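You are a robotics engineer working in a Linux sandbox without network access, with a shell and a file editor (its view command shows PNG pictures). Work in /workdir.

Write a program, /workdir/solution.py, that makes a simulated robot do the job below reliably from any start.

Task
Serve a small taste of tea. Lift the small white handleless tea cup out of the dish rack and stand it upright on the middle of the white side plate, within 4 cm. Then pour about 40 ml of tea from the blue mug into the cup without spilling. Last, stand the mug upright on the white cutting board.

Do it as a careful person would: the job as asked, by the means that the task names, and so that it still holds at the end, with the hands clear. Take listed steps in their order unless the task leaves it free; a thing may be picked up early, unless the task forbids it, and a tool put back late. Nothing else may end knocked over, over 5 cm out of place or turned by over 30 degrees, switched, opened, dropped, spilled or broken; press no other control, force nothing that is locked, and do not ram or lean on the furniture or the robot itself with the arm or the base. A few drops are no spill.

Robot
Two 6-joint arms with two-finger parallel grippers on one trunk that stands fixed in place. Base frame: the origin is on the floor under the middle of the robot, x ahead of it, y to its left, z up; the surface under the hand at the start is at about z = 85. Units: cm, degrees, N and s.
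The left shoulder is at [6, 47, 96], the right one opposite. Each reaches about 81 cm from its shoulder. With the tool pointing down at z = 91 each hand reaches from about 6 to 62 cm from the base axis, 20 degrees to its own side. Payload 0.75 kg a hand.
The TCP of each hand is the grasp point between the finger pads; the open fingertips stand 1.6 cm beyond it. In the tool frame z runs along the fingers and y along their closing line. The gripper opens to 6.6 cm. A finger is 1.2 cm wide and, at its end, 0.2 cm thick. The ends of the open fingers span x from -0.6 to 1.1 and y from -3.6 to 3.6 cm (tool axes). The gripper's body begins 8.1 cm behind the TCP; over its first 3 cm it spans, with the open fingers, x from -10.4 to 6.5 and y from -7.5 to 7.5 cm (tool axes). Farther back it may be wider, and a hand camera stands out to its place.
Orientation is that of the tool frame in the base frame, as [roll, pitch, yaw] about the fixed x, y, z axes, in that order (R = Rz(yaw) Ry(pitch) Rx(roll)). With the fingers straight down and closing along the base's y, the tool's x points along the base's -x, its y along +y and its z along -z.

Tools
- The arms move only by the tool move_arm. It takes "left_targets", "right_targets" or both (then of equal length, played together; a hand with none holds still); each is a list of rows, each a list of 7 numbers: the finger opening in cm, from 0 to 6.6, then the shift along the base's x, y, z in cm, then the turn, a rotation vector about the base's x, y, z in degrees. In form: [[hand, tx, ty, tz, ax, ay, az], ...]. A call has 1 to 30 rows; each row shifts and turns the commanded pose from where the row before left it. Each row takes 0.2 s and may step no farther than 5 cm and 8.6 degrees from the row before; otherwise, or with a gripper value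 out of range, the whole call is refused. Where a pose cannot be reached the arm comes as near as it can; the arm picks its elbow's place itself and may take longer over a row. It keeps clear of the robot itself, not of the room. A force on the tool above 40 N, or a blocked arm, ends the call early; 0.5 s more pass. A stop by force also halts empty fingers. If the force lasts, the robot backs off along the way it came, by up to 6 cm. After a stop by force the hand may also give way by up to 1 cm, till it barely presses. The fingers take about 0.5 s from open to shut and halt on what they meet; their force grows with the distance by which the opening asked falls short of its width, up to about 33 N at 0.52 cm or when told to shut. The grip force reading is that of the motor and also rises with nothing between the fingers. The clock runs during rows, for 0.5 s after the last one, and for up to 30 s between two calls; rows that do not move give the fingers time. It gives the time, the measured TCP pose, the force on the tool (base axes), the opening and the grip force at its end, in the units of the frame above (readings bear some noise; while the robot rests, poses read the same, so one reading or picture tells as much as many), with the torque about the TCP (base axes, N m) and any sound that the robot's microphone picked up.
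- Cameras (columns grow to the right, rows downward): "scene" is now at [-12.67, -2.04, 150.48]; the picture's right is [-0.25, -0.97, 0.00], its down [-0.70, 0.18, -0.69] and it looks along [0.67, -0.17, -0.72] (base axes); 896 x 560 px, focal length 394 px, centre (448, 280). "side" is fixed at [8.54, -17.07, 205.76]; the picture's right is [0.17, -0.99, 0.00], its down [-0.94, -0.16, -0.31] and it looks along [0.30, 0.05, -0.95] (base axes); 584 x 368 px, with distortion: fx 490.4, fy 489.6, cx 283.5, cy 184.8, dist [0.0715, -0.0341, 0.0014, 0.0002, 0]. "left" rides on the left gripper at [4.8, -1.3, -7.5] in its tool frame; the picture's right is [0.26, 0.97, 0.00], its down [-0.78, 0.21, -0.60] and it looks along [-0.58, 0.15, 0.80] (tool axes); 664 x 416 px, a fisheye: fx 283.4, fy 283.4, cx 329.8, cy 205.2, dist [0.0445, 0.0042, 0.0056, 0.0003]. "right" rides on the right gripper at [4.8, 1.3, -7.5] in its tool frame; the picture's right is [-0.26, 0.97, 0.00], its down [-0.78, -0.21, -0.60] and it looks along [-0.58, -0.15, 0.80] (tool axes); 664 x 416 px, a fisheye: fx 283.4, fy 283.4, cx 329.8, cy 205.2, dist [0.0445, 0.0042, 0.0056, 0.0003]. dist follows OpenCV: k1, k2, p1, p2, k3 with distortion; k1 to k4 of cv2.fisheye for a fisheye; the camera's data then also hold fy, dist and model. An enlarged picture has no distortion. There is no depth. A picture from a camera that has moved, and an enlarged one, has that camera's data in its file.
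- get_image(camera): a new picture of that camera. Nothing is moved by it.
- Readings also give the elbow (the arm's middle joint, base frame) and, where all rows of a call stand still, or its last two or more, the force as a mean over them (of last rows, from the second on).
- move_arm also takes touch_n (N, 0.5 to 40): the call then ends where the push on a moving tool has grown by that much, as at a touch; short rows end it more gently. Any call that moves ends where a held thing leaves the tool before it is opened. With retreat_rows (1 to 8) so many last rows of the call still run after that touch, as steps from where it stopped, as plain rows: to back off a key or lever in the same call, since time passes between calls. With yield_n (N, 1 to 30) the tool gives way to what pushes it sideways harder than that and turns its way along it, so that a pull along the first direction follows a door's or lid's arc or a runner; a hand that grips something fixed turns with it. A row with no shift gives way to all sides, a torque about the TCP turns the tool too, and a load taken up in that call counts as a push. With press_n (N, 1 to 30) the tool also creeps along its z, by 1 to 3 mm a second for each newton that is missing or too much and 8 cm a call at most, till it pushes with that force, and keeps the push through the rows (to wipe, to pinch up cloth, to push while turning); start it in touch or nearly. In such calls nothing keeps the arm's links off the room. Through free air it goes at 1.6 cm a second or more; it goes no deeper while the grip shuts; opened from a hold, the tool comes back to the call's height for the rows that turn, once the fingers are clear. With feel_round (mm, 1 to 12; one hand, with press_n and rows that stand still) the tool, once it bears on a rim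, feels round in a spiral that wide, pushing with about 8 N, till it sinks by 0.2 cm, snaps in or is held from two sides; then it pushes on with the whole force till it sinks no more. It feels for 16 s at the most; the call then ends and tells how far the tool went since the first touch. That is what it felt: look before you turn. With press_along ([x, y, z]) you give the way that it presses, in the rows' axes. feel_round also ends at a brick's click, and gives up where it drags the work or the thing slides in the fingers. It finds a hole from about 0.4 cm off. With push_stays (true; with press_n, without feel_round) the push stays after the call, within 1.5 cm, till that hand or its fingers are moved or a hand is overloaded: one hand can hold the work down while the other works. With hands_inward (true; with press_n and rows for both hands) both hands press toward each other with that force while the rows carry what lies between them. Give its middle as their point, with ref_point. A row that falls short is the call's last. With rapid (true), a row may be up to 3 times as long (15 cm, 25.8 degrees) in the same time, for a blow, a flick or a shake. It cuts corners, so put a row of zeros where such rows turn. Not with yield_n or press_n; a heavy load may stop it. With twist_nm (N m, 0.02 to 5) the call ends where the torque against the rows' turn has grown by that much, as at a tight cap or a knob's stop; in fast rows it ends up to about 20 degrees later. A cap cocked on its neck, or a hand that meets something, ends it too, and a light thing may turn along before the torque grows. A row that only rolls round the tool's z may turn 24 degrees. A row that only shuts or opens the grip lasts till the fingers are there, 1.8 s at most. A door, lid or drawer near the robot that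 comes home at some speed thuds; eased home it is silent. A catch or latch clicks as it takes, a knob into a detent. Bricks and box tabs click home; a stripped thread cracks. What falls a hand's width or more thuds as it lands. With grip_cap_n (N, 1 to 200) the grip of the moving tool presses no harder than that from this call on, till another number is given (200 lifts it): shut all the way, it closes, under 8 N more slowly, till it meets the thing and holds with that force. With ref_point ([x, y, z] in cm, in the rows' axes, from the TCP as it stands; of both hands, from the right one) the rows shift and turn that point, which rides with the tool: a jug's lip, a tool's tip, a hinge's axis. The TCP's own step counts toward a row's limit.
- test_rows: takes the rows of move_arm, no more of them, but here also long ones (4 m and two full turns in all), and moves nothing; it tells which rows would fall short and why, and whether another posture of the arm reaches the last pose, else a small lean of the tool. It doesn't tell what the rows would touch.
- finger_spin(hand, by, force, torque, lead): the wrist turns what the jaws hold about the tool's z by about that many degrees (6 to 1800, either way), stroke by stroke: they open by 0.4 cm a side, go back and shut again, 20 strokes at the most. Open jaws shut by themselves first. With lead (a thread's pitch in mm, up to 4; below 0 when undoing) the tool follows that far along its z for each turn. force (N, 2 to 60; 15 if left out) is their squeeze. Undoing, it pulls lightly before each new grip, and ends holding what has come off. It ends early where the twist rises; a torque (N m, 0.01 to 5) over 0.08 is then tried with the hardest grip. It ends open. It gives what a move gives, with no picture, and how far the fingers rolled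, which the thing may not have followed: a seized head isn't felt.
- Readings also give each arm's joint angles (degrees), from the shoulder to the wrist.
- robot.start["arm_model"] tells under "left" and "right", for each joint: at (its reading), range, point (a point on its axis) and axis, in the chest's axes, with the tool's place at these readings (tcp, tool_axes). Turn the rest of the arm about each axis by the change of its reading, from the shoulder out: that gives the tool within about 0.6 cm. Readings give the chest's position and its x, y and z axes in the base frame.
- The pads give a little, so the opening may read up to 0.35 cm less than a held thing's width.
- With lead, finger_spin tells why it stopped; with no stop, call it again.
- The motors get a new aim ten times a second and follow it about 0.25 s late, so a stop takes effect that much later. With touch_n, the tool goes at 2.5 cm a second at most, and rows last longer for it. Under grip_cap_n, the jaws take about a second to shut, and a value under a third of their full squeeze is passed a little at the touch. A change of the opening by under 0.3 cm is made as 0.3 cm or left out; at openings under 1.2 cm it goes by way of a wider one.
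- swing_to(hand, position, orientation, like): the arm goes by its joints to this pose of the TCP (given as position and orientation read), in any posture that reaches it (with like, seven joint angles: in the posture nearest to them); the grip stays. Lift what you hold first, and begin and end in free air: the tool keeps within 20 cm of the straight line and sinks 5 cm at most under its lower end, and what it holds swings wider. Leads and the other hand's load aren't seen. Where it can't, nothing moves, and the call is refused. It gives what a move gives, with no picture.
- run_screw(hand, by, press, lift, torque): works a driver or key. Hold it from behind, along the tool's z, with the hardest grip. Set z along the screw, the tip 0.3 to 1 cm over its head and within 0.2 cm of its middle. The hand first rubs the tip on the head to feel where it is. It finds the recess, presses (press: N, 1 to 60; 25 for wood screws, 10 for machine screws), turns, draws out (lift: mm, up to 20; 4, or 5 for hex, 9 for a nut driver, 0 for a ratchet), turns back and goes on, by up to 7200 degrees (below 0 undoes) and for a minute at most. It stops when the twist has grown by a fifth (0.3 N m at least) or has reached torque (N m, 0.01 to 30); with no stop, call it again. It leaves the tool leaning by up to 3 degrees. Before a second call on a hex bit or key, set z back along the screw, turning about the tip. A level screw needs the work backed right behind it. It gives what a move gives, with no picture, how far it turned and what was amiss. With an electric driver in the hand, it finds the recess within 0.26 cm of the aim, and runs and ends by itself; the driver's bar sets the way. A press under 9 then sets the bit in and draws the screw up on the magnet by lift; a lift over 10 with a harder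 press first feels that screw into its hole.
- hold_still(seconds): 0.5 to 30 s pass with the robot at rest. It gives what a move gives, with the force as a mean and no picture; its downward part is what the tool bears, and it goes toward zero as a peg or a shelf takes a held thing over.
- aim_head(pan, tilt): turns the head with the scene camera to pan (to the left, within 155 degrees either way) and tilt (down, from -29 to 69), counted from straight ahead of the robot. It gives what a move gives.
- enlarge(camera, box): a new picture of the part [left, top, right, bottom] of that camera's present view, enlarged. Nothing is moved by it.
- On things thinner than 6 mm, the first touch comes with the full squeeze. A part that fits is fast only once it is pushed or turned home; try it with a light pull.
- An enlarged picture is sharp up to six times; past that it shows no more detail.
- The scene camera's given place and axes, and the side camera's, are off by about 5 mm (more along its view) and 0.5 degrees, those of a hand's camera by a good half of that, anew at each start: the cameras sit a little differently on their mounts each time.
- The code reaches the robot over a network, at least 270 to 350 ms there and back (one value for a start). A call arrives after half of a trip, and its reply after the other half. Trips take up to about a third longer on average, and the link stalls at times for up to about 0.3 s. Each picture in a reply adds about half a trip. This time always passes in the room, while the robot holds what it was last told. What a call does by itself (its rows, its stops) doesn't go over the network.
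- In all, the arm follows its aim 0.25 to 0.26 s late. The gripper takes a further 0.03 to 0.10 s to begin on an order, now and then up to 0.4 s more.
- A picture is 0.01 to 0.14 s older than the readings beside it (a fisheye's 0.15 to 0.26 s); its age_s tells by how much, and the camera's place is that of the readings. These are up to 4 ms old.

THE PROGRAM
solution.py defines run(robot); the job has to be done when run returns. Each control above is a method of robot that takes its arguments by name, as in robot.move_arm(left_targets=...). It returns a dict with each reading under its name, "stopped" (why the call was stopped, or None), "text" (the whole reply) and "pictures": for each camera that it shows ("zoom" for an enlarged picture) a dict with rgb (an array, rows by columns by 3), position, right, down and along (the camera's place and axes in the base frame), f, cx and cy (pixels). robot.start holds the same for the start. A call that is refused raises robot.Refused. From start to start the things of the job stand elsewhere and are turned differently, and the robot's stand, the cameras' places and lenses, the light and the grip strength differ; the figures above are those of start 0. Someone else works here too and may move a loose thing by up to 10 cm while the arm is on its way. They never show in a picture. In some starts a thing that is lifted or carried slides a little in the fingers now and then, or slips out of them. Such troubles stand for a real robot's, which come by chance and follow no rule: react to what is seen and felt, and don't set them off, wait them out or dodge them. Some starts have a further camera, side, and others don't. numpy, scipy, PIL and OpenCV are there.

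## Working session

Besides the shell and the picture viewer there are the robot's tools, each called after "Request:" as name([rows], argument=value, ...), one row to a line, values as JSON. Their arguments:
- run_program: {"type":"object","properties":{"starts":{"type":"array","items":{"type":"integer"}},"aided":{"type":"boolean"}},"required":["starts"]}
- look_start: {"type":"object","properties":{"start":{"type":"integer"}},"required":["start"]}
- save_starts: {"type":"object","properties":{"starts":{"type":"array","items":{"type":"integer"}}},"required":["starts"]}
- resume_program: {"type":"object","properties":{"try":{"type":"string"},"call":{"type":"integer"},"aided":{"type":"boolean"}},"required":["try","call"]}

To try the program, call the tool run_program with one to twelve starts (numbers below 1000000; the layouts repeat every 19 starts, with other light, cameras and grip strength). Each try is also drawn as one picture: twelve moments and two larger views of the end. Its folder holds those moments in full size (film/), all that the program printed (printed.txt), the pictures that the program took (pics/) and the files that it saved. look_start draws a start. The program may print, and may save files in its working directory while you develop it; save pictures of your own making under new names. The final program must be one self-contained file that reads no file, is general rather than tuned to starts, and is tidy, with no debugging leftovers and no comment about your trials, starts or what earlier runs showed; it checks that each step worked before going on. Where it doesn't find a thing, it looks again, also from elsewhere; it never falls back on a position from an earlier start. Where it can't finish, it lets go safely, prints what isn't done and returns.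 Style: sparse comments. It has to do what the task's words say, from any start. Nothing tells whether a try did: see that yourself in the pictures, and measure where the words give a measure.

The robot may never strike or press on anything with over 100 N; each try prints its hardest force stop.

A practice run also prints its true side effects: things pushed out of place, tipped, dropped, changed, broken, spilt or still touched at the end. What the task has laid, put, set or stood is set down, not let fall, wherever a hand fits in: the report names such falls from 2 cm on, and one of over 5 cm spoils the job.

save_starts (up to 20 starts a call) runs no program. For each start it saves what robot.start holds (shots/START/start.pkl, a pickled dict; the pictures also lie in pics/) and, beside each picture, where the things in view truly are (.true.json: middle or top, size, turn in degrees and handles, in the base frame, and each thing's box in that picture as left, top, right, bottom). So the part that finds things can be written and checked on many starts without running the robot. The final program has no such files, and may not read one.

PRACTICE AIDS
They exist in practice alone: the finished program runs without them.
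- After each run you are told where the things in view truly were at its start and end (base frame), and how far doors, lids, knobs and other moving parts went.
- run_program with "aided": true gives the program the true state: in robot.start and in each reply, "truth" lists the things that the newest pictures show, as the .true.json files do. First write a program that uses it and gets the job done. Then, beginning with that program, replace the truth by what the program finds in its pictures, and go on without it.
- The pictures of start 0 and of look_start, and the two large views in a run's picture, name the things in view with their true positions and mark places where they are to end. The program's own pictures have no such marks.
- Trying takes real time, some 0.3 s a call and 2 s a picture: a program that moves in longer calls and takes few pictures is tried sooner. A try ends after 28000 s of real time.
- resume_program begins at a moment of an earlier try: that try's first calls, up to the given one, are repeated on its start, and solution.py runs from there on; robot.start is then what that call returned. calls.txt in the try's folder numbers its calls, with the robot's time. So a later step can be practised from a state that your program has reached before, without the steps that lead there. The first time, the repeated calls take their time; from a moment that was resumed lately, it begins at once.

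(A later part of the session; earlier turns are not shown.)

View /workdir/pics/m0.png

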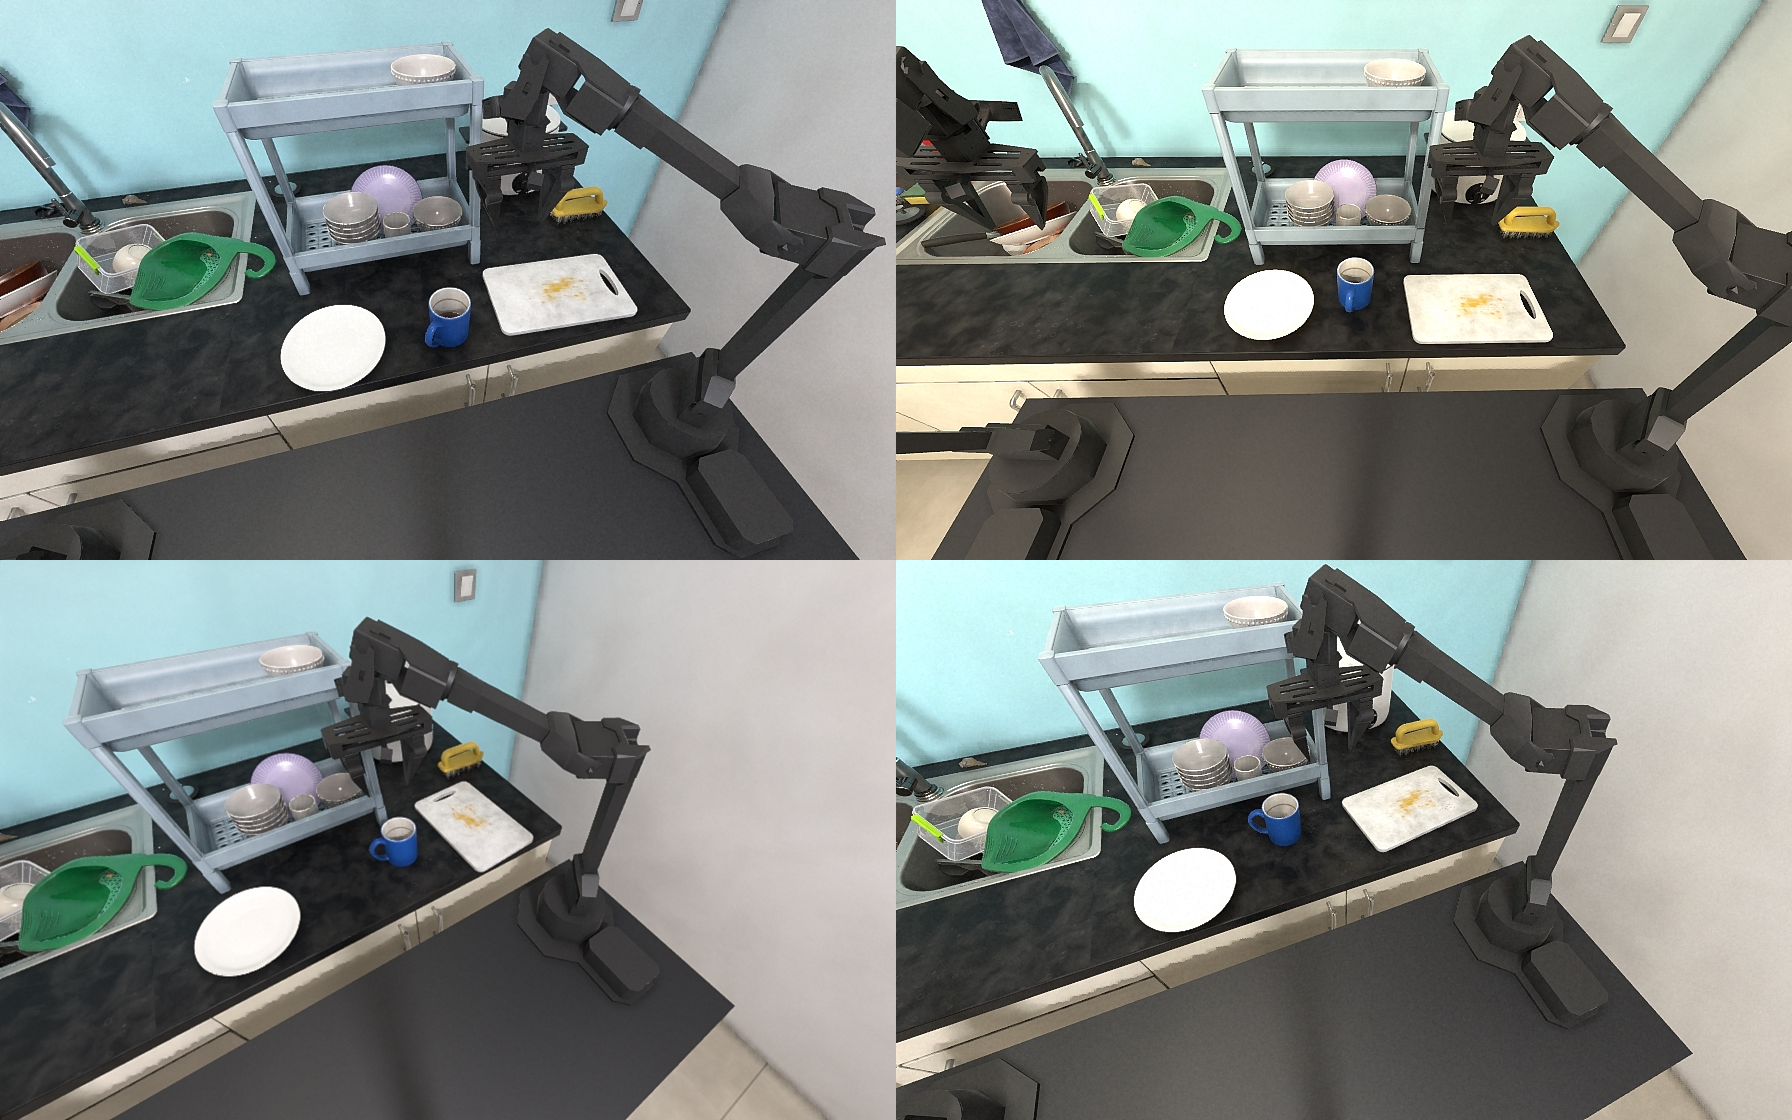

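View /workdir/pics/m8.png

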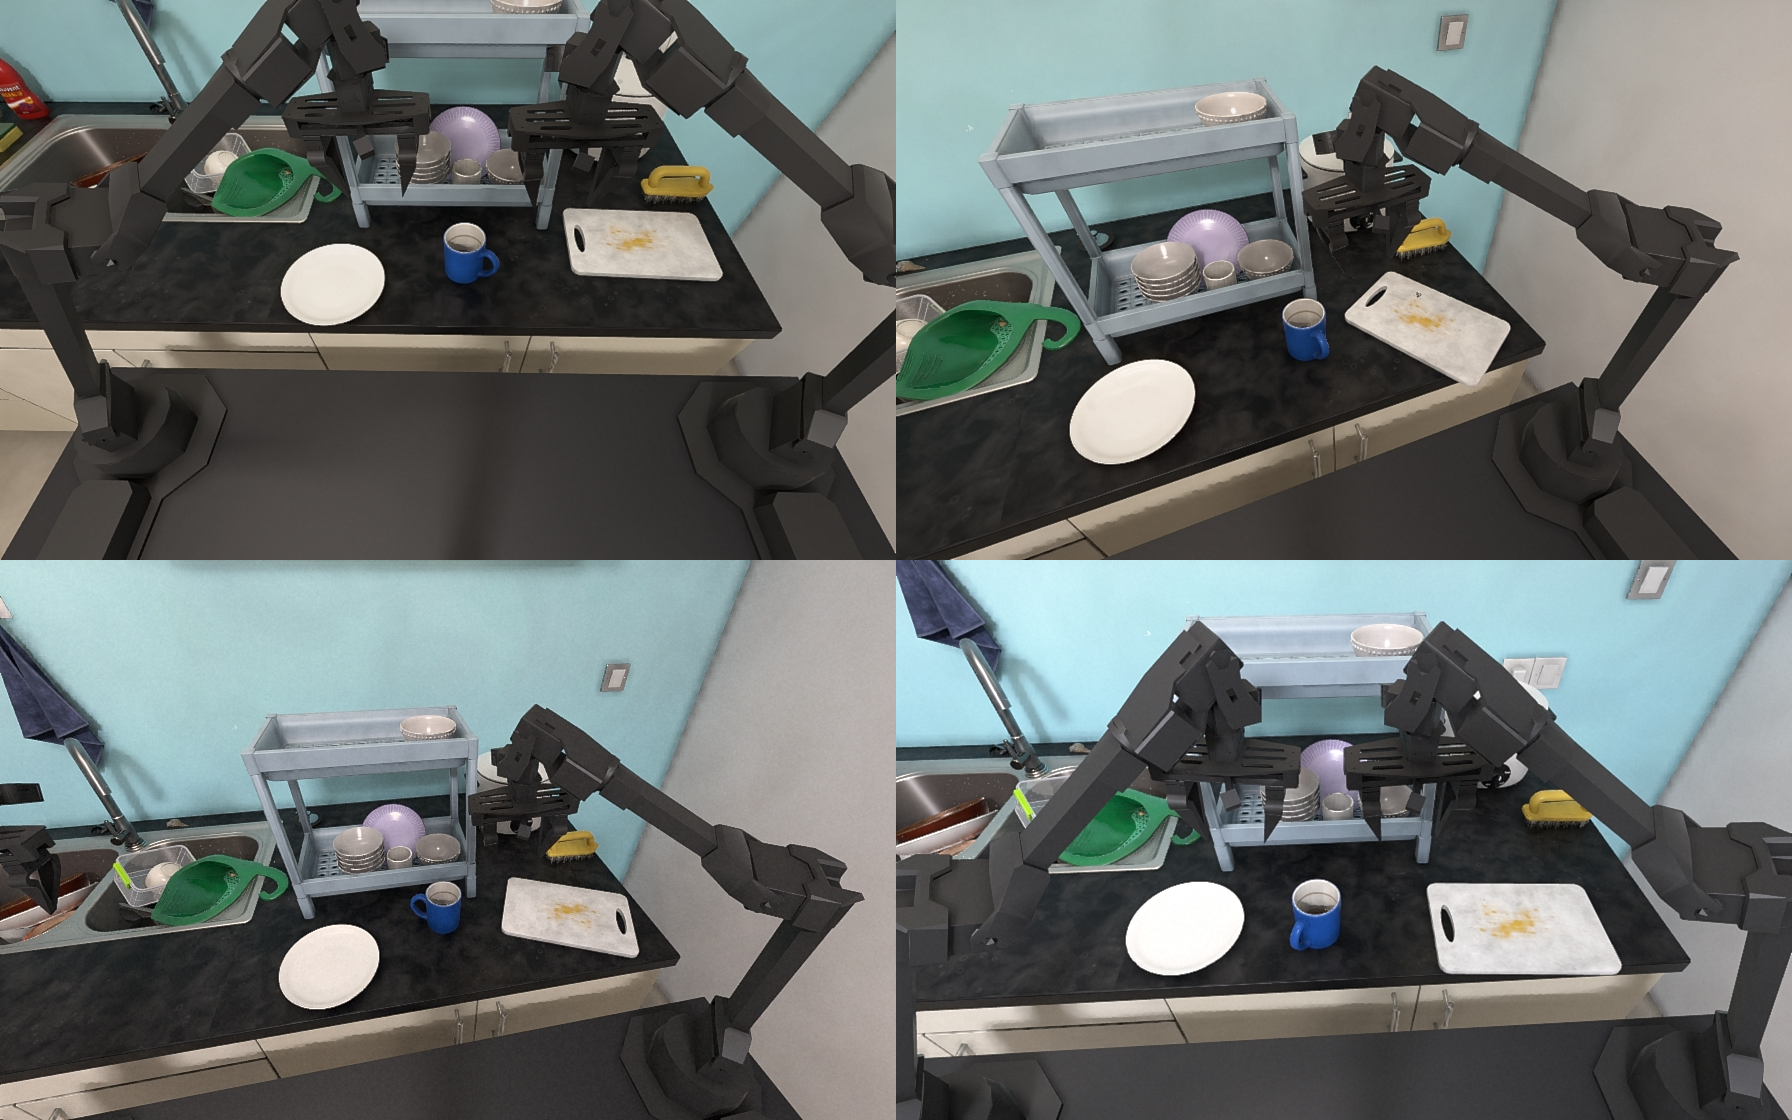

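```bash
cd /workdir; cat > solution.py <<'E'
import numpy as np
def proj(p,P):
    d=np.array(P)-p['position']; z=d@p['along']
    return np.array([p['cx']+p['f']*(d@p['right'])/z,p['cy']+p['f']*(d@p['down'])/z])
def run(robot):
    s=robot.start
    print(s['truth'])
    p=s['pictures']['scene']
    T={t['name']:t for t in (s['truth']['things'] if isinstance(s['truth'],dict) else s['truth'])}
    for n,w in (('mug',50),('small tea cup',75),('side plate',75)):
        c=proj(p,T[n].get('centre',T[n].get('top')))
        r=robot.enlarge(camera='scene',box=[int(c[0]-w),int(c[1]-w*.7),int(c[0]+w),int(c[1]+w*.7)])
        print(r['text'],list(r),{k:(v if k!='rgb' else v.shape) for k,v in r['pictures']['zoom'].items()})
    r=robot.enlarge(camera='scene',box=[430,10,660,250])
    r=robot.enlarge(camera='right',box=[360,40,480,160])
    print(r['text'],list(r),{k:(v if k!='rgb' else v.shape) for k,v in r['pictures']['zoom'].items()})
    r=robot.move_arm(left_targets=[[6.6,0,-2,0,0,0,0]]*5)
    print(r['text'],list(r),list(r['pictures']))
    r=robot.move_arm(left_targets=[[6.6,0,0,0,0,0,0]]*2)
    print(r['text'])
    r=robot.test_rows(left_targets=[[6.6,50,0,0,0,0,0]])
    print(r)
    r=robot.hold_still(seconds=1)
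    print(r['text'],list(r),list(r['pictures']))
    r=robot.aim_head(pan=10,tilt=45)
    print(r['text'],list(r),list(r['pictures']))
E
```

```text
(no output)
```

Request:
run_program(starts=[0], aided=true)

```text
start 0: the program ran to its end; ended at 10 s after 10 calls; force stops 0; side effects: none; picture: runs/002_start0/film.png
truly, at the start (base frame, cm): small tea cup middle [58.0, -7.8, 93.2], turned -90.0 degrees; side plate top [35.0, 9.1, 85.6], turned 176.0 degrees; mug middle [32.2, -12.5, 89.7], turned 132.0 degrees; board top [38.1, -39.7, 86.1], turned -94.0 degrees; beaded rice bowl middle [62.1, -16.3, 123.6], turned -60.0 degrees; plastic board middle [38.1, -39.7, 85.5], turned -94.0 degrees; dish rack middle [63.0, -4.3, 106.0], turned -90.0 degrees; beaded rice bowl middle [60.3, -17.8, 92.8], turned -90.0 degrees
truly, at the end (base frame, cm): small tea cup middle [58.0, -7.8, 93.2], turned -90.0 degrees; side plate top [35.0, 9.1, 85.6], turned 176.0 degrees; mug middle [32.2, -12.5, 89.7], turned 132.0 degrees; board top [38.1, -39.7, 86.1], turned -94.0 degrees; beaded rice bowl middle [62.1, -16.3, 123.6], turned -60.0 degrees; plastic board middle [38.1, -39.7, 85.5], turned -94.0 degrees; dish rack middle [63.0, -4.3, 106.0], turned -90.0 degrees; beaded rice bowl middle [60.3, -17.8, 92.8], turned -90.0 degrees; side plate middle [35.0, 9.1, 86.0], turned 176.0 degrees
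': [89.7, 96.0]}, {'name': 'side plate', 'centre': [35.0, 9.1, 86.0], 'size': [20.0, 19.7, 2.0], 'yaw': 176.0, 'tilt': 0, 'foot_top_z': [85.0, 87.0]}], 'pictures': {}}
time: 8.1
left_position: [29.73, 37.01, 117.28]
left_orientation: [179.7, -0.4, 180.0]
left_wrist_force: [-6.7, 3.5, -7.4]
left_mean force: [-7.42, 3.92, -7.29]
left_moment: [0.06, 0.27, -0.06]
left_opening: 6.6
left_finger_force: 0.1
left_joint angles: [22.9, -15.2, 0.0, 84.2, -0.1, 111.5, 22.8]
left_elbow: [4.1, 47.81, 126.51]
right_position: [27.8, -22.0, 117.47]
right_orientation: [-179.5, -0.3, -179.9]
right_wrist_force: [2.3, 4.0, 4.0]
right_mean force: [2.55, 3.18, 4.11]
right_moment: [-0.18, 0.2, 0.0]
right_opening: 6.6
right_finger_force: 0.0
right_joint angles: [48.9, -0.6, 0.0, 68.3, 0.0, 112.9, 48.8]
right_elbow: [9.69, -42.69, 126.09]
chest position: [-0.0, -0.01, 96.01]
chest axes: [[1.0, 0.0, 0.0], [0.0, 1.0, 0.0], [0.0, 0.0, 1.0]]
head pan, tilt: [-14.3, 46.2] ['stopped', 'text', 'time', 'left_position', 'left_orientation', 'left_wrist_force', 'left_mean force', 'left_moment', 'left_opening', 'left_finger_force', 'left_joint angles', 'left_elbow', 'right_position', 'right_orientation', 'right_wrist_force', 'right_mean force', 'right_moment', 'right_opening', 'right_finger_force', 'right_joint angles', 'right_elbow', 'chest position', 'chest axes', 'head pan, tilt', 'truth', 'pictures'] []
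time: 9.8
left_position: [29.75, 37.0, 117.3]
left_orientation: [179.7, -0.3, 180.0]
left_wrist_force: [-6.6, 3.2, -5.4]
left_moment: [0.08, 0.24, -0.05]
left_opening: 6.6
left_finger_force: 0.0
left_joint angles: [22.9, -15.2, 0.0, 84.1, -0.1, 111.5, 22.8]
left_elbow: [4.1, 47.81, 126.51]
right_position: [27.8, -22.0, 117.47]
right_orientation: [-179.5, -0.3, -179.9]
right_wrist_force: [2.9, 2.0, 3.2]
right_moment: [-0.21, 0.14, 0.01]
right_opening: 6.6
right_finger_force: 0.1
right_joint angles: [48.9, -0.6, 0.0, 68.3, 0.0, 112.9, 48.8]
right_elbow: [9.69, -42.69, 126.09]
chest position: [-0.0, -0.01, 96.01]
chest axes: [[1.0, 0.0, 0.0], [0.0, 1.0, 0.0], [0.0, 0.0, 1.0]]
head pan, tilt: [9.9, 45.0] ['stopped', 'text', 'time', 'left_position', 'left_orientation', 'left_wrist_force', 'left_moment', 'left_opening', 'left_finger_force', 'left_joint angles', 'left_elbow', 'right_position', 'right_orientation', 'right_wrist_force', 'right_moment', 'right_opening', 'right_finger_force', 'right_joint angles', 'right_elbow', 'chest position', 'chest axes', 'head pan, tilt', 'truth', 'pictures'] []
```

```bash
cd /workdir; ls -R runs/002_start0 | head -50; cat runs/002_start0/calls.txt; cut -c1-1500 runs/002_start0/printed.txt | grep -v -E "^(left_|right_|chest|head)" | head -40
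```

```text
runs/002_start0:
calls.txt
film
film.png
pics
printed.txt
solution.py

runs/002_start0/film:
00_0s.png
01_0s.png
02_0s.png
03_6s.png
04_6s.png
05_6s.png
06_6s.png
07_6s.png
08_6s.png
09_10s.png
10_10s.png
11_10s.png

runs/002_start0/pics:
000_left.json
000_left.png
000_right.json
000_right.png
000_scene.json
000_scene.png
000_side.json
000_side.png
001_zoom.json
001_zoom.png
002_zoom.json
002_zoom.png
003_zoom.json
003_zoom.png
004_zoom.json
004_zoom.png
005_zoom.json
005_zoom.png
1 0.2 s enlarge
2 0.8 s enlarge
3 1.4 s enlarge
4 2.0 s enlarge
5 2.5 s enlarge
6 4.6 s move_arm
7 5.9 s move_arm
8 6.3 s test_rows
9 8.1 s hold_still
10 9.8 s aim_head
[{'name': 'small tea cup', 'centre': [58.0, -7.8, 93.2], 'size': [6.2, 6.2, 7.0], 'yaw': -90.0, 'tilt': 0, 'foot_top_z': [89.7, 96.7]}, {'name': 'side plate', 'top': [35.0, 9.1, 85.6], 'size': [11.7, 11.7], 'yaw': 176.0}, {'name': 'mug', 'centre': [32.2, -12.5, 89.7], 'size': [11.6, 7.8, 9.5], 'yaw': 132.0, 'tilt': 0, 'foot_top_z': [85.0, 94.5], 'handles': [[28.6, -8.5, 90.5]]}, {'name': 'board', 'top': [38.1, -39.7, 86.1], 'size': [27.6, 17.1], 'yaw': -94.0}, {'name': 'beaded rice bowl', 'centre': [62.1, -16.3, 123.6], 'size': [11.6, 11.6, 6.3], 'yaw': -60.0, 'tilt': 0, 'foot_top_z': [120.5, 126.8]}, {'name': 'plastic board', 'centre': [38.1, -39.7, 85.5], 'size': [30.0, 19.0, 1.1], 'yaw': -94.0, 'tilt': 0, 'foot_top_z': [85.0, 86.1]}, {'name': 'dish rack', 'centre': [63.0, -4.3, 106.0], 'size': [43.6, 22.4, 42.0], 'yaw': -90.0, 'tilt': 0, 'foot_top_z': [85.0, 127.0]}, {'name': 'beaded rice bowl', 'centre': [60.3, -17.8, 92.8], 'size': [11.6, 11.6, 6.3], 'yaw': -90.0, 'tilt': 0, 'foot_top_z': [89.7, 96.0]}]
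8.00 times; it has an f, cx and cy of its own ['stopped', 'text', '8.00 times; it has an f, cx and cy of its own', 'truth', 'pictures'] {'position': array([-12.67,  -2.04, 150.48]), 'right': array([-0.2469, -0.969 ,  0.    ]), 'down': array([-0.6994,  0.1782, -0.6921]), 'along': array([ 0.6707, -0.1709, -0.7218]), 'f': 3149.0, 'cx': 488.0, 'cy': -80.0, 'age_s': 0.036, 'rgb': (560, 896, 3)}
5.33 times; it has an f, cx and cy of its own ['stopped', 'text', '5.33 times; it has an f, cx and cy of its own', 'truth', 'pictures'] {'position': array([-12.67,  -2.04, 150.48]), 'right': array([-0.2469, -0.969 ,  0.    ]), 'down': array([-0.6994,  0.1782, -0.6921]), 'along': array([ 0.6707, -0.1709, -0.7218]), 'f': 2099.3, 'cx': 730.7, 'cy': 533.3, 'age_s': 0.045, 'rgb': (560, 896, 3)}
5.33 times; it has an f, cx and cy of its own ['stopped', 'text', '5.33 times; it has an f, cx and cy of its own', 'truth', 'pictures'] {'position': array([-12.67,  -2.04, 150.48]), 'right': array([-0.2469, -0.969 ,  0.    ]), 'down': array([-0.6994,  0.1782, -0.6921]), 'along': array([ 0.6707, -0.1709, -0.7218]), 'f': 2099.3, 'cx': 1066.7, 'cy': -85.3, 'age_s': 0.028, 'rgb': (560, 896, 3)}
4.26 times; it has an f, cx and cy of its own ['stopped', 'text', '4.26 times; it has an f, cx and cy of its own', 'truth', 'pictures'] {'position': array([ 22.99, -20.61, 124.94]), 'right': array([ 0.2528,  0.9675, -0.0089]), 'down': array([ 0.7804, -0.1984,  0.593 ]), 'along': array([ 0.572 , -0.1569, -0.8051]), 'f': 1207.3, 'cx': -123.7, 'cy': 858.5, 'age_s': 0.237, 'rgb': (664, 664, 3)}
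time: 4.6
left joints allow a turn about the tool's z of: [190.0, -150.0]
time: 5.9
left joints allow a turn about the tool's z of: [190.0, -150.0]
{'stopped': None, 'text': 'left hand would fall short: row 1 (row 1: joint 5 at its end (1 is at the shoulder); short by 31.3 cm and 0.0 degrees; no clear posture reaches the last pose from here)', 'left hand would fall short': 'row 1 (row 1: joint 5 at its end (1 is at the shoulder); short by 31.3 cm and 0.0 degrees; no clear posture reaches the last pose from here)', 'truth': [{'name': 'small tea cup', 'centre': [58.0, -7.8, 93.2], 'size': [6.2, 6.2, 7.0], 'yaw': -90.0, 'tilt': 0, 'foot_top_z': [89.7, 96.7]}, {'name': 'side plate', 'top': [35.0, 9.1, 85.6], 'size': [11.7, 11.7], 'yaw': 176.0}, {'name': 'mug', 'centre': [32.2, -12.5, 89.7], 'size': [11.6, 7.8, 9.5], 'yaw': 132.0, 'tilt': 0, 'foot_top_z': [85.0, 94.5], 'handles': [[28.6, -8.5, 90.5]]}, {'name': 'board', 'top': [38.1, -39.7, 86.1], 'size': [27.6, 17.1], 'yaw': -94.0}, {'name': 'beaded rice bowl', 'centre': [62.1, -16.3, 123.6], 'size': [11.6, 11.6, 6.3], 'yaw': -60.0, 'tilt': 0, 'foot_top_z': [120.5, 126.8]}, {'name': 'plastic board', 'centre': [38.1, -39.7, 85.5], 'size': [30.0, 19.0, 1.1], 'yaw': -94.0, 'tilt': 0, 'foot_top_z': [85.0, 86.1]}, {'name': 'dish rack', 'centre': [63.0, -4.3, 106.0], 'size': [43.6, 22.4, 42.0], 'yaw': -90.0, 'tilt': 0, 'foot_top_z': [85.0, 127.0]}, {'name': 'beaded rice bowl', 'centre': [60.3, -17.8, 92.8], 'size': [11.6, 11.6, 6.3], 'yaw': -90.0, 'tilt': 0, 'foot_top_z': [89.7, 96.0]}, {'name': 'side plate', 'centre': [35.0, 9.1, 86.0], 'size': [20.0, 19.7, 2.0], 'yaw': 176.0, 't
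time: 8.1
time: 9.8
```

```bash
cd /workdir; cat > mont.py <<'E'
import sys
from PIL import Image, ImageDraw
# mont.py out cols width files...
out,cols,w=sys.argv[1],int(sys.argv[2]),int(sys.argv[3]); fs=sys.argv[4:]
ims=[Image.open(f).convert('RGB') for f in fs]
ims=[i.resize((w,int(i.height*w/i.width)),Image.LANCZOS) for i in ims]
rows=[ims[i:i+cols] for i in range(0,len(ims),cols)]
W=Image.new('RGB',(w*cols,sum(max(i.height for i in r) for r in rows)))
y=0;k=0
for r in rows:
    for j,i in enumerate(r):
        W.paste(i,(j*w,y)); ImageDraw.Draw(W).text((j*w+3,y+3),'/'.join(fs[k].split('/')[-3:]).replace('/pics',''),fill=(255,255,0)); k+=1
    y+=max(i.height for i in r)
W.save(out)
E
python3 mont.py pics/a.png 3 600 runs/002_start0/pics/00[1-5]_zoom.png runs/002_start0/pics/000_right.png
```

```text
(no output)
```

View /workdir/pics/a.png

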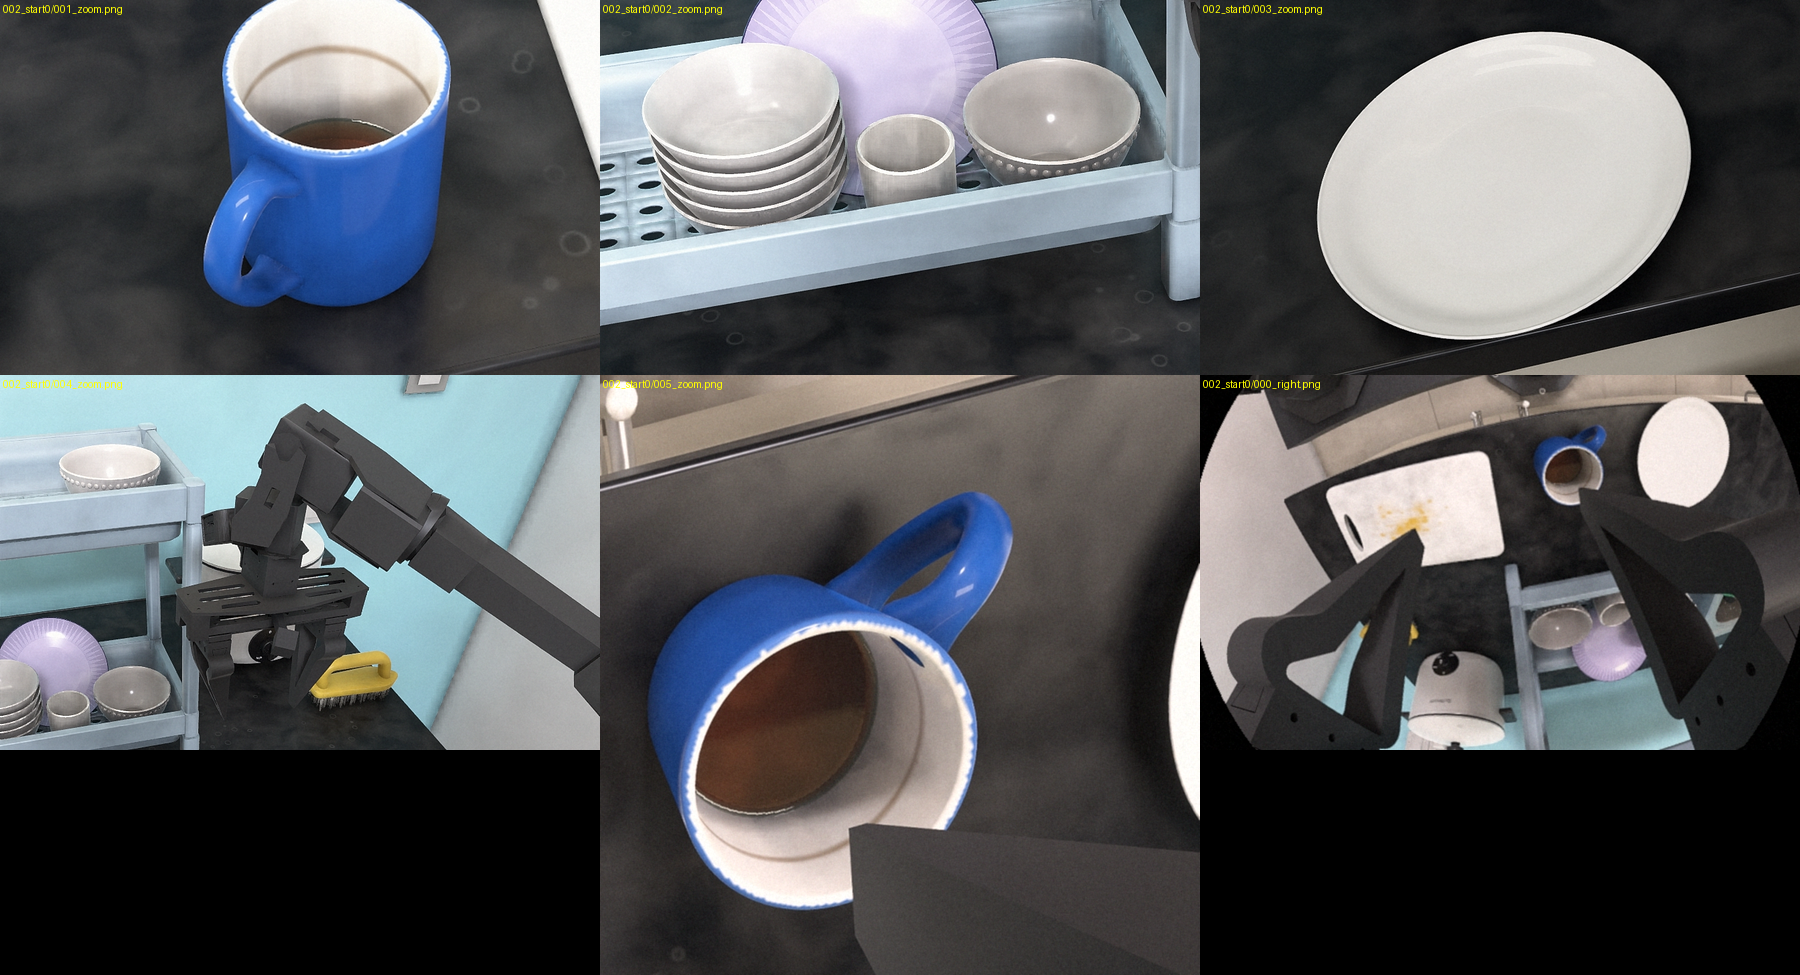

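View /workdir/runs/002_start0/film.png

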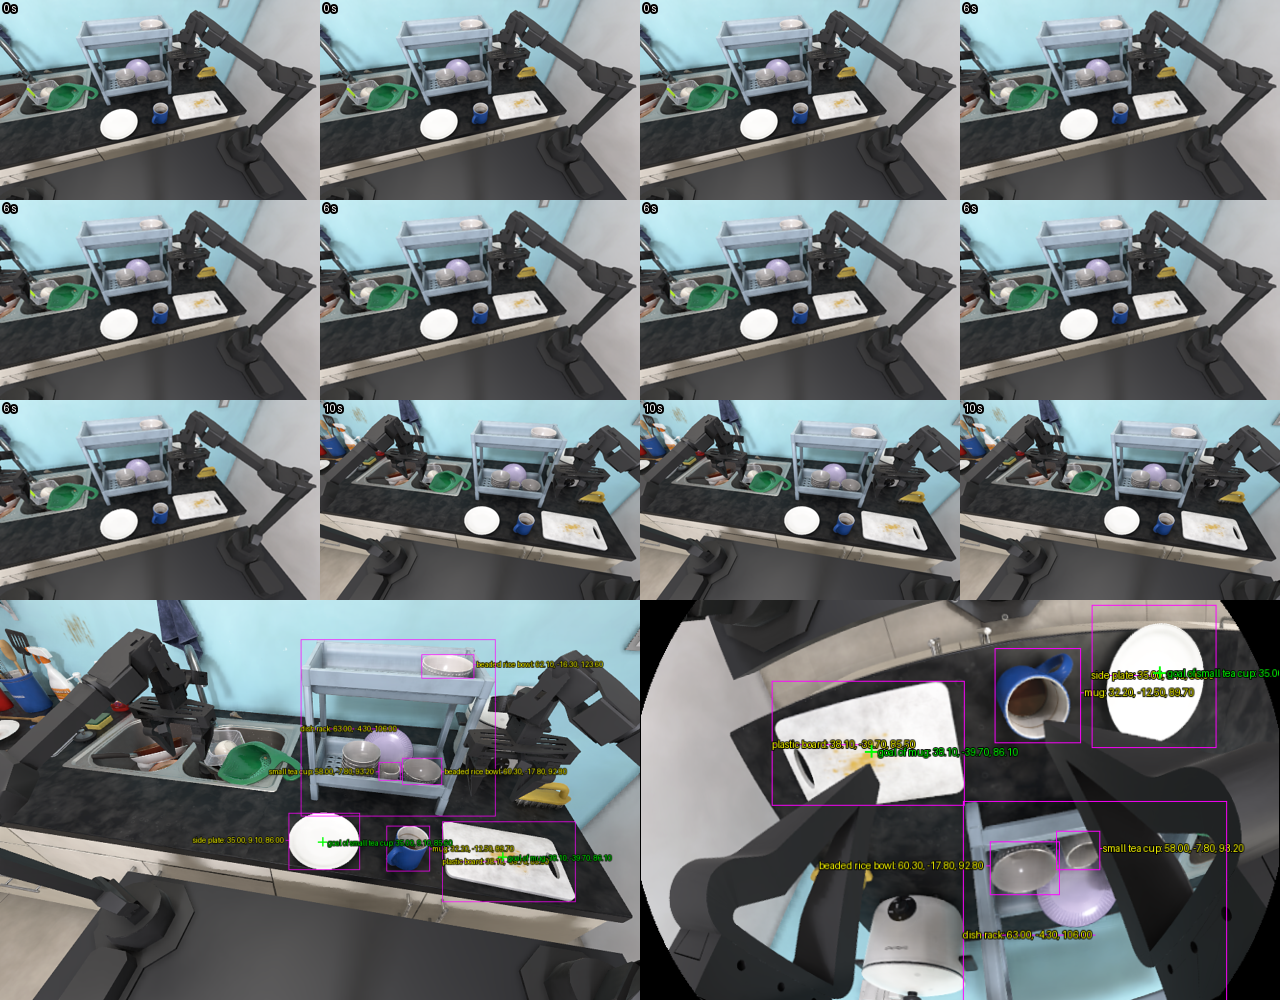

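```bash
cd /workdir; cat > lib0.py <<'E'
import numpy as np, cv2, pickle
from scipy.spatial.transform import Rotation as Rot
np.set_printoptions(precision=2,suppress=True,linewidth=200)
UP=np.array([0,0,1.])
def unit(v): v=np.asarray(v,float); return v/np.linalg.norm(v)
def hdir(a): a=np.radians(a); return np.array([np.cos(a),np.sin(a),0.])
def rotv(v): return Rot.from_rotvec(np.asarray(v,float),degrees=True).as_matrix()
def logr(R): return Rot.from_matrix(R).as_rotvec(degrees=True)
def aim(az,pitch):
    p=np.radians(pitch); z=hdir(az)*np.cos(p)-UP*np.sin(p); y=hdir(az+90)
    return np.column_stack([np.cross(y,z),y,z])
def project(p,P):
    d=np.asarray(P,float)-p['position']
    x,y,z=d@np.asarray(p['right']),d@np.asarray(p['down']),d@np.asarray(p['along'])
    if p.get('model')=='fisheye':
        r=np.hypot(x,y)+1e-9; t=np.arctan2(r,z); k=p['dist']
        s=t*(1+k[0]*t**2+k[1]*t**4+k[2]*t**6+k[3]*t**8)/r
    else: s=1/z
    return np.stack([p['cx']+p['f']*x*s,p['cy']+p.get('fy',p['f'])*y*s],-1)
class Bot:
    def __init__(s,robot):
        s.r=robot; s.last=dict(robot.start); s.grip={h:s.last[h+'_opening'] for h in('left','right')}
        s.grip={h:min(6.6,max(0,g)) for h,g in s.grip.items()}
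        s.scene=None
    def upd(s,r): s.last.update(r); return r
    def pose(s,h): return np.array(s.last[h+'_position']),Rot.from_euler('xyz',s.last[h+'_orientation'],degrees=True).as_matrix()
    def rows(s,h,rows,**k):
        for i in range(0,len(rows),30):
            r=s.upd(s.r.move_arm(**{h+'_targets':[[float(x) for x in q] for q in rows[i:i+30]]},**k))
            if r['stopped']: print('STOP',r['stopped']); return r
        return r
    def go(s,h,P=None,R=None,grip=None,v=3.,w=7.,fix=0,tag='',**k):
        if grip is not None: s.grip[h]=grip
        P0,R0=s.pose(h)
        P=P0 if P is None else np.array(P,float); R=R0 if R is None else R
        for it in range(fix+1):
            P0,R0=s.pose(h); d=P-P0; a=logr(R@R0.T)
            n=max(1,int(np.ceil(max(np.linalg.norm(d)/v,np.linalg.norm(a)/w))))
            r=s.rows(h,[[s.grip[h],*(d/n),*(a/n)]]*n+[[s.grip[h],0,0,0,0,0,0]],**k)
            P1,R1=s.pose(h)
            print(f"{tag} t={r['time']} {h} at",P1,'err',P1-P,logr(R1@R.T),'F',r[h+'_wrist_force'],'q',r[h+'_joint angles'],'open',r[h+'_opening'],r[h+'_finger_force'])
            if r['stopped']: break
        return r
    def hand(s,h,g,n=3,**k):
        s.grip[h]=g; r=s.rows(h,[[g,0,0,0,0,0,0]]*n,**k); print('grip',r[h+'_opening'],r[h+'_finger_force'],r[h+'_wrist_force'],s.pose(h)[0]); return r
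    def pic(s,c):
        r=s.r.get_image(camera=c); s.last['truth']=r.get('truth'); return r['pictures'][c]
    def zoom(s,c,p,P,rad):
        uv=project(p,P); w=p['f']*rad/np.linalg.norm(np.asarray(P)-p['position'])
        H,W=p['rgb'].shape[:2]
        box=[max(0,int(uv[0]-w)),max(0,int(uv[1]-w)),min(W,int(uv[0]+w)),min(H,int(uv[1]+w))]
        r=s.r.enlarge(camera=c,box=box); s.last['truth']=r.get('truth'); return r['pictures']['zoom']
    def T(s,n):
        for t in s.last['truth']:
            if t['name']==n: return t
E
cat > e1.py <<'E'
def run(robot):
    b=Bot(robot)
    robot.aim_head(pan=10,tilt=40)
    b.go('left',[32,22,112],aim(-90,90),fix=2)
    p=b.pic('scene'); b.zoom('scene',p,b.pose('left')[0]+[0,0,12],20)
    b.go('left',[32,22,112],aim(0,90),fix=1)
    b.zoom('scene',p,b.pose('left')[0]+[0,0,12],20)
    b.go('left',[32,10,112],aim(-70,30),fix=1)
    b.zoom('scene',p,b.pose('left')[0]+[0,10,5],20)
    b.pic('right')
    b.go('left',[30,35,115],aim(-20,80),fix=1)
    c=np.array([58,-7.8,96.7])
    b.go('right',c-hdir(37)*12+[0,0,8],aim(37,50),fix=2)
    q=b.pic('right'); b.zoom('right',q,c,6); b.pic('scene')
    b.hand('right',2.5); b.pic('right')
    b.hand('right',0.); b.pic('right')
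E
cat lib0.py e1.py > solution.py
```

```text
(no output)
```

Request:
run_program(starts=[0], aided=true)

```text
start 0: the program ran to its end; ended at 37 s after 25 calls; force stops 0; side effects: none; picture: runs/003_start0/film.png
truly, at the start (base frame, cm): small tea cup middle [58.0, -7.8, 93.2], turned -90.0 degrees; side plate top [35.0, 9.1, 85.6], turned 176.0 degrees; mug middle [32.2, -12.5, 89.7], turned 132.0 degrees; board top [38.1, -39.7, 86.1], turned -94.0 degrees; beaded rice bowl middle [62.1, -16.3, 123.6], turned -60.0 degrees; plastic board middle [38.1, -39.7, 85.5], turned -94.0 degrees; dish rack middle [63.0, -4.3, 106.0], turned -90.0 degrees; beaded rice bowl middle [60.3, -17.8, 92.8], turned -90.0 degrees
truly, at the end (base frame, cm): small tea cup middle [58.0, -7.8, 93.2], turned -90.0 degrees; side plate top [35.0, 9.1, 85.6], turned 176.0 degrees; mug middle [32.2, -12.5, 89.7], turned 132.0 degrees; board top [38.1, -39.7, 86.1], turned -94.0 degrees; beaded rice bowl middle [60.3, -17.8, 92.8], turned -90.0 degrees; dish rack middle [63.0, -4.3, 106.0], turned -90.0 degrees; cream soup bowl middle [60.2, 1.5, 97.8], turned -90.0 degrees; cream soup bowl middle [60.2, 1.4, 96.4], turned -90.0 degrees; cream soup bowl middle [60.2, 1.5, 95.1], turned -90.0 degrees; beaded rice bowl middle [62.1, -16.3, 123.6], turned -60.0 degrees; cream soup bowl middle [60.3, 1.5, 93.7], turned -90.0 degrees; cream soup bowl middle [60.3, 1.5, 92.4], turned -90.0 degrees; patterned side plate middle [69.1, -7.0, 94.6], turned -99.0 degrees; plastic board middle [38.1, -39.7, 85.5], turned -94.0 degrees; side plate middle [35.0, 9.1, 86.0], turned 176.0 degrees; rice cooker heat dial middle [73.3, -46.0, 90.2], turned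 to 210.0 degrees (shut 210.0, open 0.0)
truly, parts that move: rice cooker heat dial turns from 210 (shut) to 0 (open) degrees: 210 at the start, 210 to 210 on the way, 210 at the end
 t=5.3 left at [ 31.77  22.38 111.79] err [-0.23  0.38 -0.21] [-0.2  0.8  0.6] F [-9.3, 10.6, -8.4] q [43.3, 0.8, 0.0, 77.9, 0.7, 101.7, -46.0] open 6.6 0.0
 t=6.5 left at [ 32.04  21.81 112.01] err [ 0.04 -0.19  0.01] [-0.  -0.2 -0.2] F [-10.7, 10.8, -11.1] q [44.1, 1.6, 0.0, 76.5, -0.2, 101.7, -46.1] open 6.6 0.0
 t=7.8 left at [ 32.05  21.8  112.03] err [ 0.05 -0.2   0.03] [-0.  -0.2 -0.3] F [-4.9, 5.4, -4.6] q [44.1, 1.7, 0.0, 76.4, -0.2, 101.7, -46.3] open 6.6 0.2
 t=12.7 left at [ 32.06  22.1  112.05] err [0.06 0.1  0.05] [ 0.7 -0.1  0. ] F [-3.4, 4.2, -2.1] q [44.0, 1.7, 0.0, 76.4, -0.6, 102.4, 43.8] open 6.6 0.0
 t=13.9 left at [ 32.03  22.02 112.03] err [0.03 0.02 0.03] [ 0.4  0.2 -0. ] F [-4.7, 4.3, -2.7] q [43.9, 1.7, 0.0, 76.4, -0.1, 102.4, 43.9] open 6.6 0.1
 t=18.2 left at [ 31.99   9.97 112.08] err [-0.01 -0.03  0.08] [-0.11  0.6  -0.84] F [1.9, -1.7, 4.7] q [45.3, -12.4, 0.0, 110.9, 44.7, 32.4, -52.9] open 6.6 0.0
 t=19.6 left at [ 32.09   9.98 111.77] err [ 0.09 -0.02 -0.23] [ 0.38  0.14 -0.  ] F [5.8, -3.6, 5.0] q [45.9, -12.4, 0.0, 111.4, 43.1, 31.1, -51.5] open 6.6 0.0
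 t=23.8 left at [ 29.79  35.11 115.2 ] err [-0.21  0.11  0.2 ] [ 0.13 -0.79 -0.13] F [-8.6, 3.3, -10.6] q [27.9, -22.0, 0.0, 95.0, -1.8, 96.6, 7.3] open 6.6 0.1
 t=25.2 left at [ 30.14  35.1  115.02] err [0.14 0.1  0.02] [0.38 0.18 0.15] F [-9.1, 4.1, -11.0] q [27.4, -20.9, 0.0, 94.3, -1.6, 97.1, 7.1] open 6.6 0.1
 t=28.1 right at [ 48.15 -15.06 105.01] err [-0.27 -0.04  0.31] [0.43 0.2  0.29] F [2.2, 2.7, 6.0] q [36.9, 8.5, 0.0, 90.0, 1.0, 41.4, -0.8] open 6.6 0.0
 t=29.4 right at [ 48.36 -15.12 104.43] err [-0.06 -0.1  -0.27] [0.07 0.55 0.32] F [-2.9, -1.1, 3.5] q [36.7, 9.2, 0.0, 90.1, 1.0, 41.1, -1.1] open 6.6 0.0
 t=30.6 right at [ 48.55 -15.25 104.49] err [ 0.13 -0.23 -0.21] [-0.37 -0.15 -0.22] F [-1.5, -2.6, 3.7] q [36.9, 9.2, 0.0, 90.1, -0.5, 40.9, 0.1] open 6.6 0.1
grip 2.5 0.0 [-4.2, -4.0, 0.8] [ 48.55 -15.22 104.47]
grip 0.0 26.2 [-3.8, -3.9, 0.1] [ 48.56 -15.19 104.47]
```

```bash
cd /workdir; ls runs/003_start0/pics/*.png; python3 mont.py pics/a.png 3 620 $(ls runs/003_start0/pics/*.png | grep -v 000_ | tail -n +2)
```

```text
runs/003_start0/pics/000_left.png
runs/003_start0/pics/000_right.png
runs/003_start0/pics/000_scene.png
runs/003_start0/pics/000_side.png
runs/003_start0/pics/006_scene.png
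runs/003_start0/pics/007_zoom.png
runs/003_start0/pics/011_zoom.png
runs/003_start0/pics/015_zoom.png
runs/003_start0/pics/016_right.png
runs/003_start0/pics/024_right.png
runs/003_start0/pics/025_zoom.png
runs/003_start0/pics/026_scene.png
runs/003_start0/pics/028_right.png
runs/003_start0/pics/030_right.png
```

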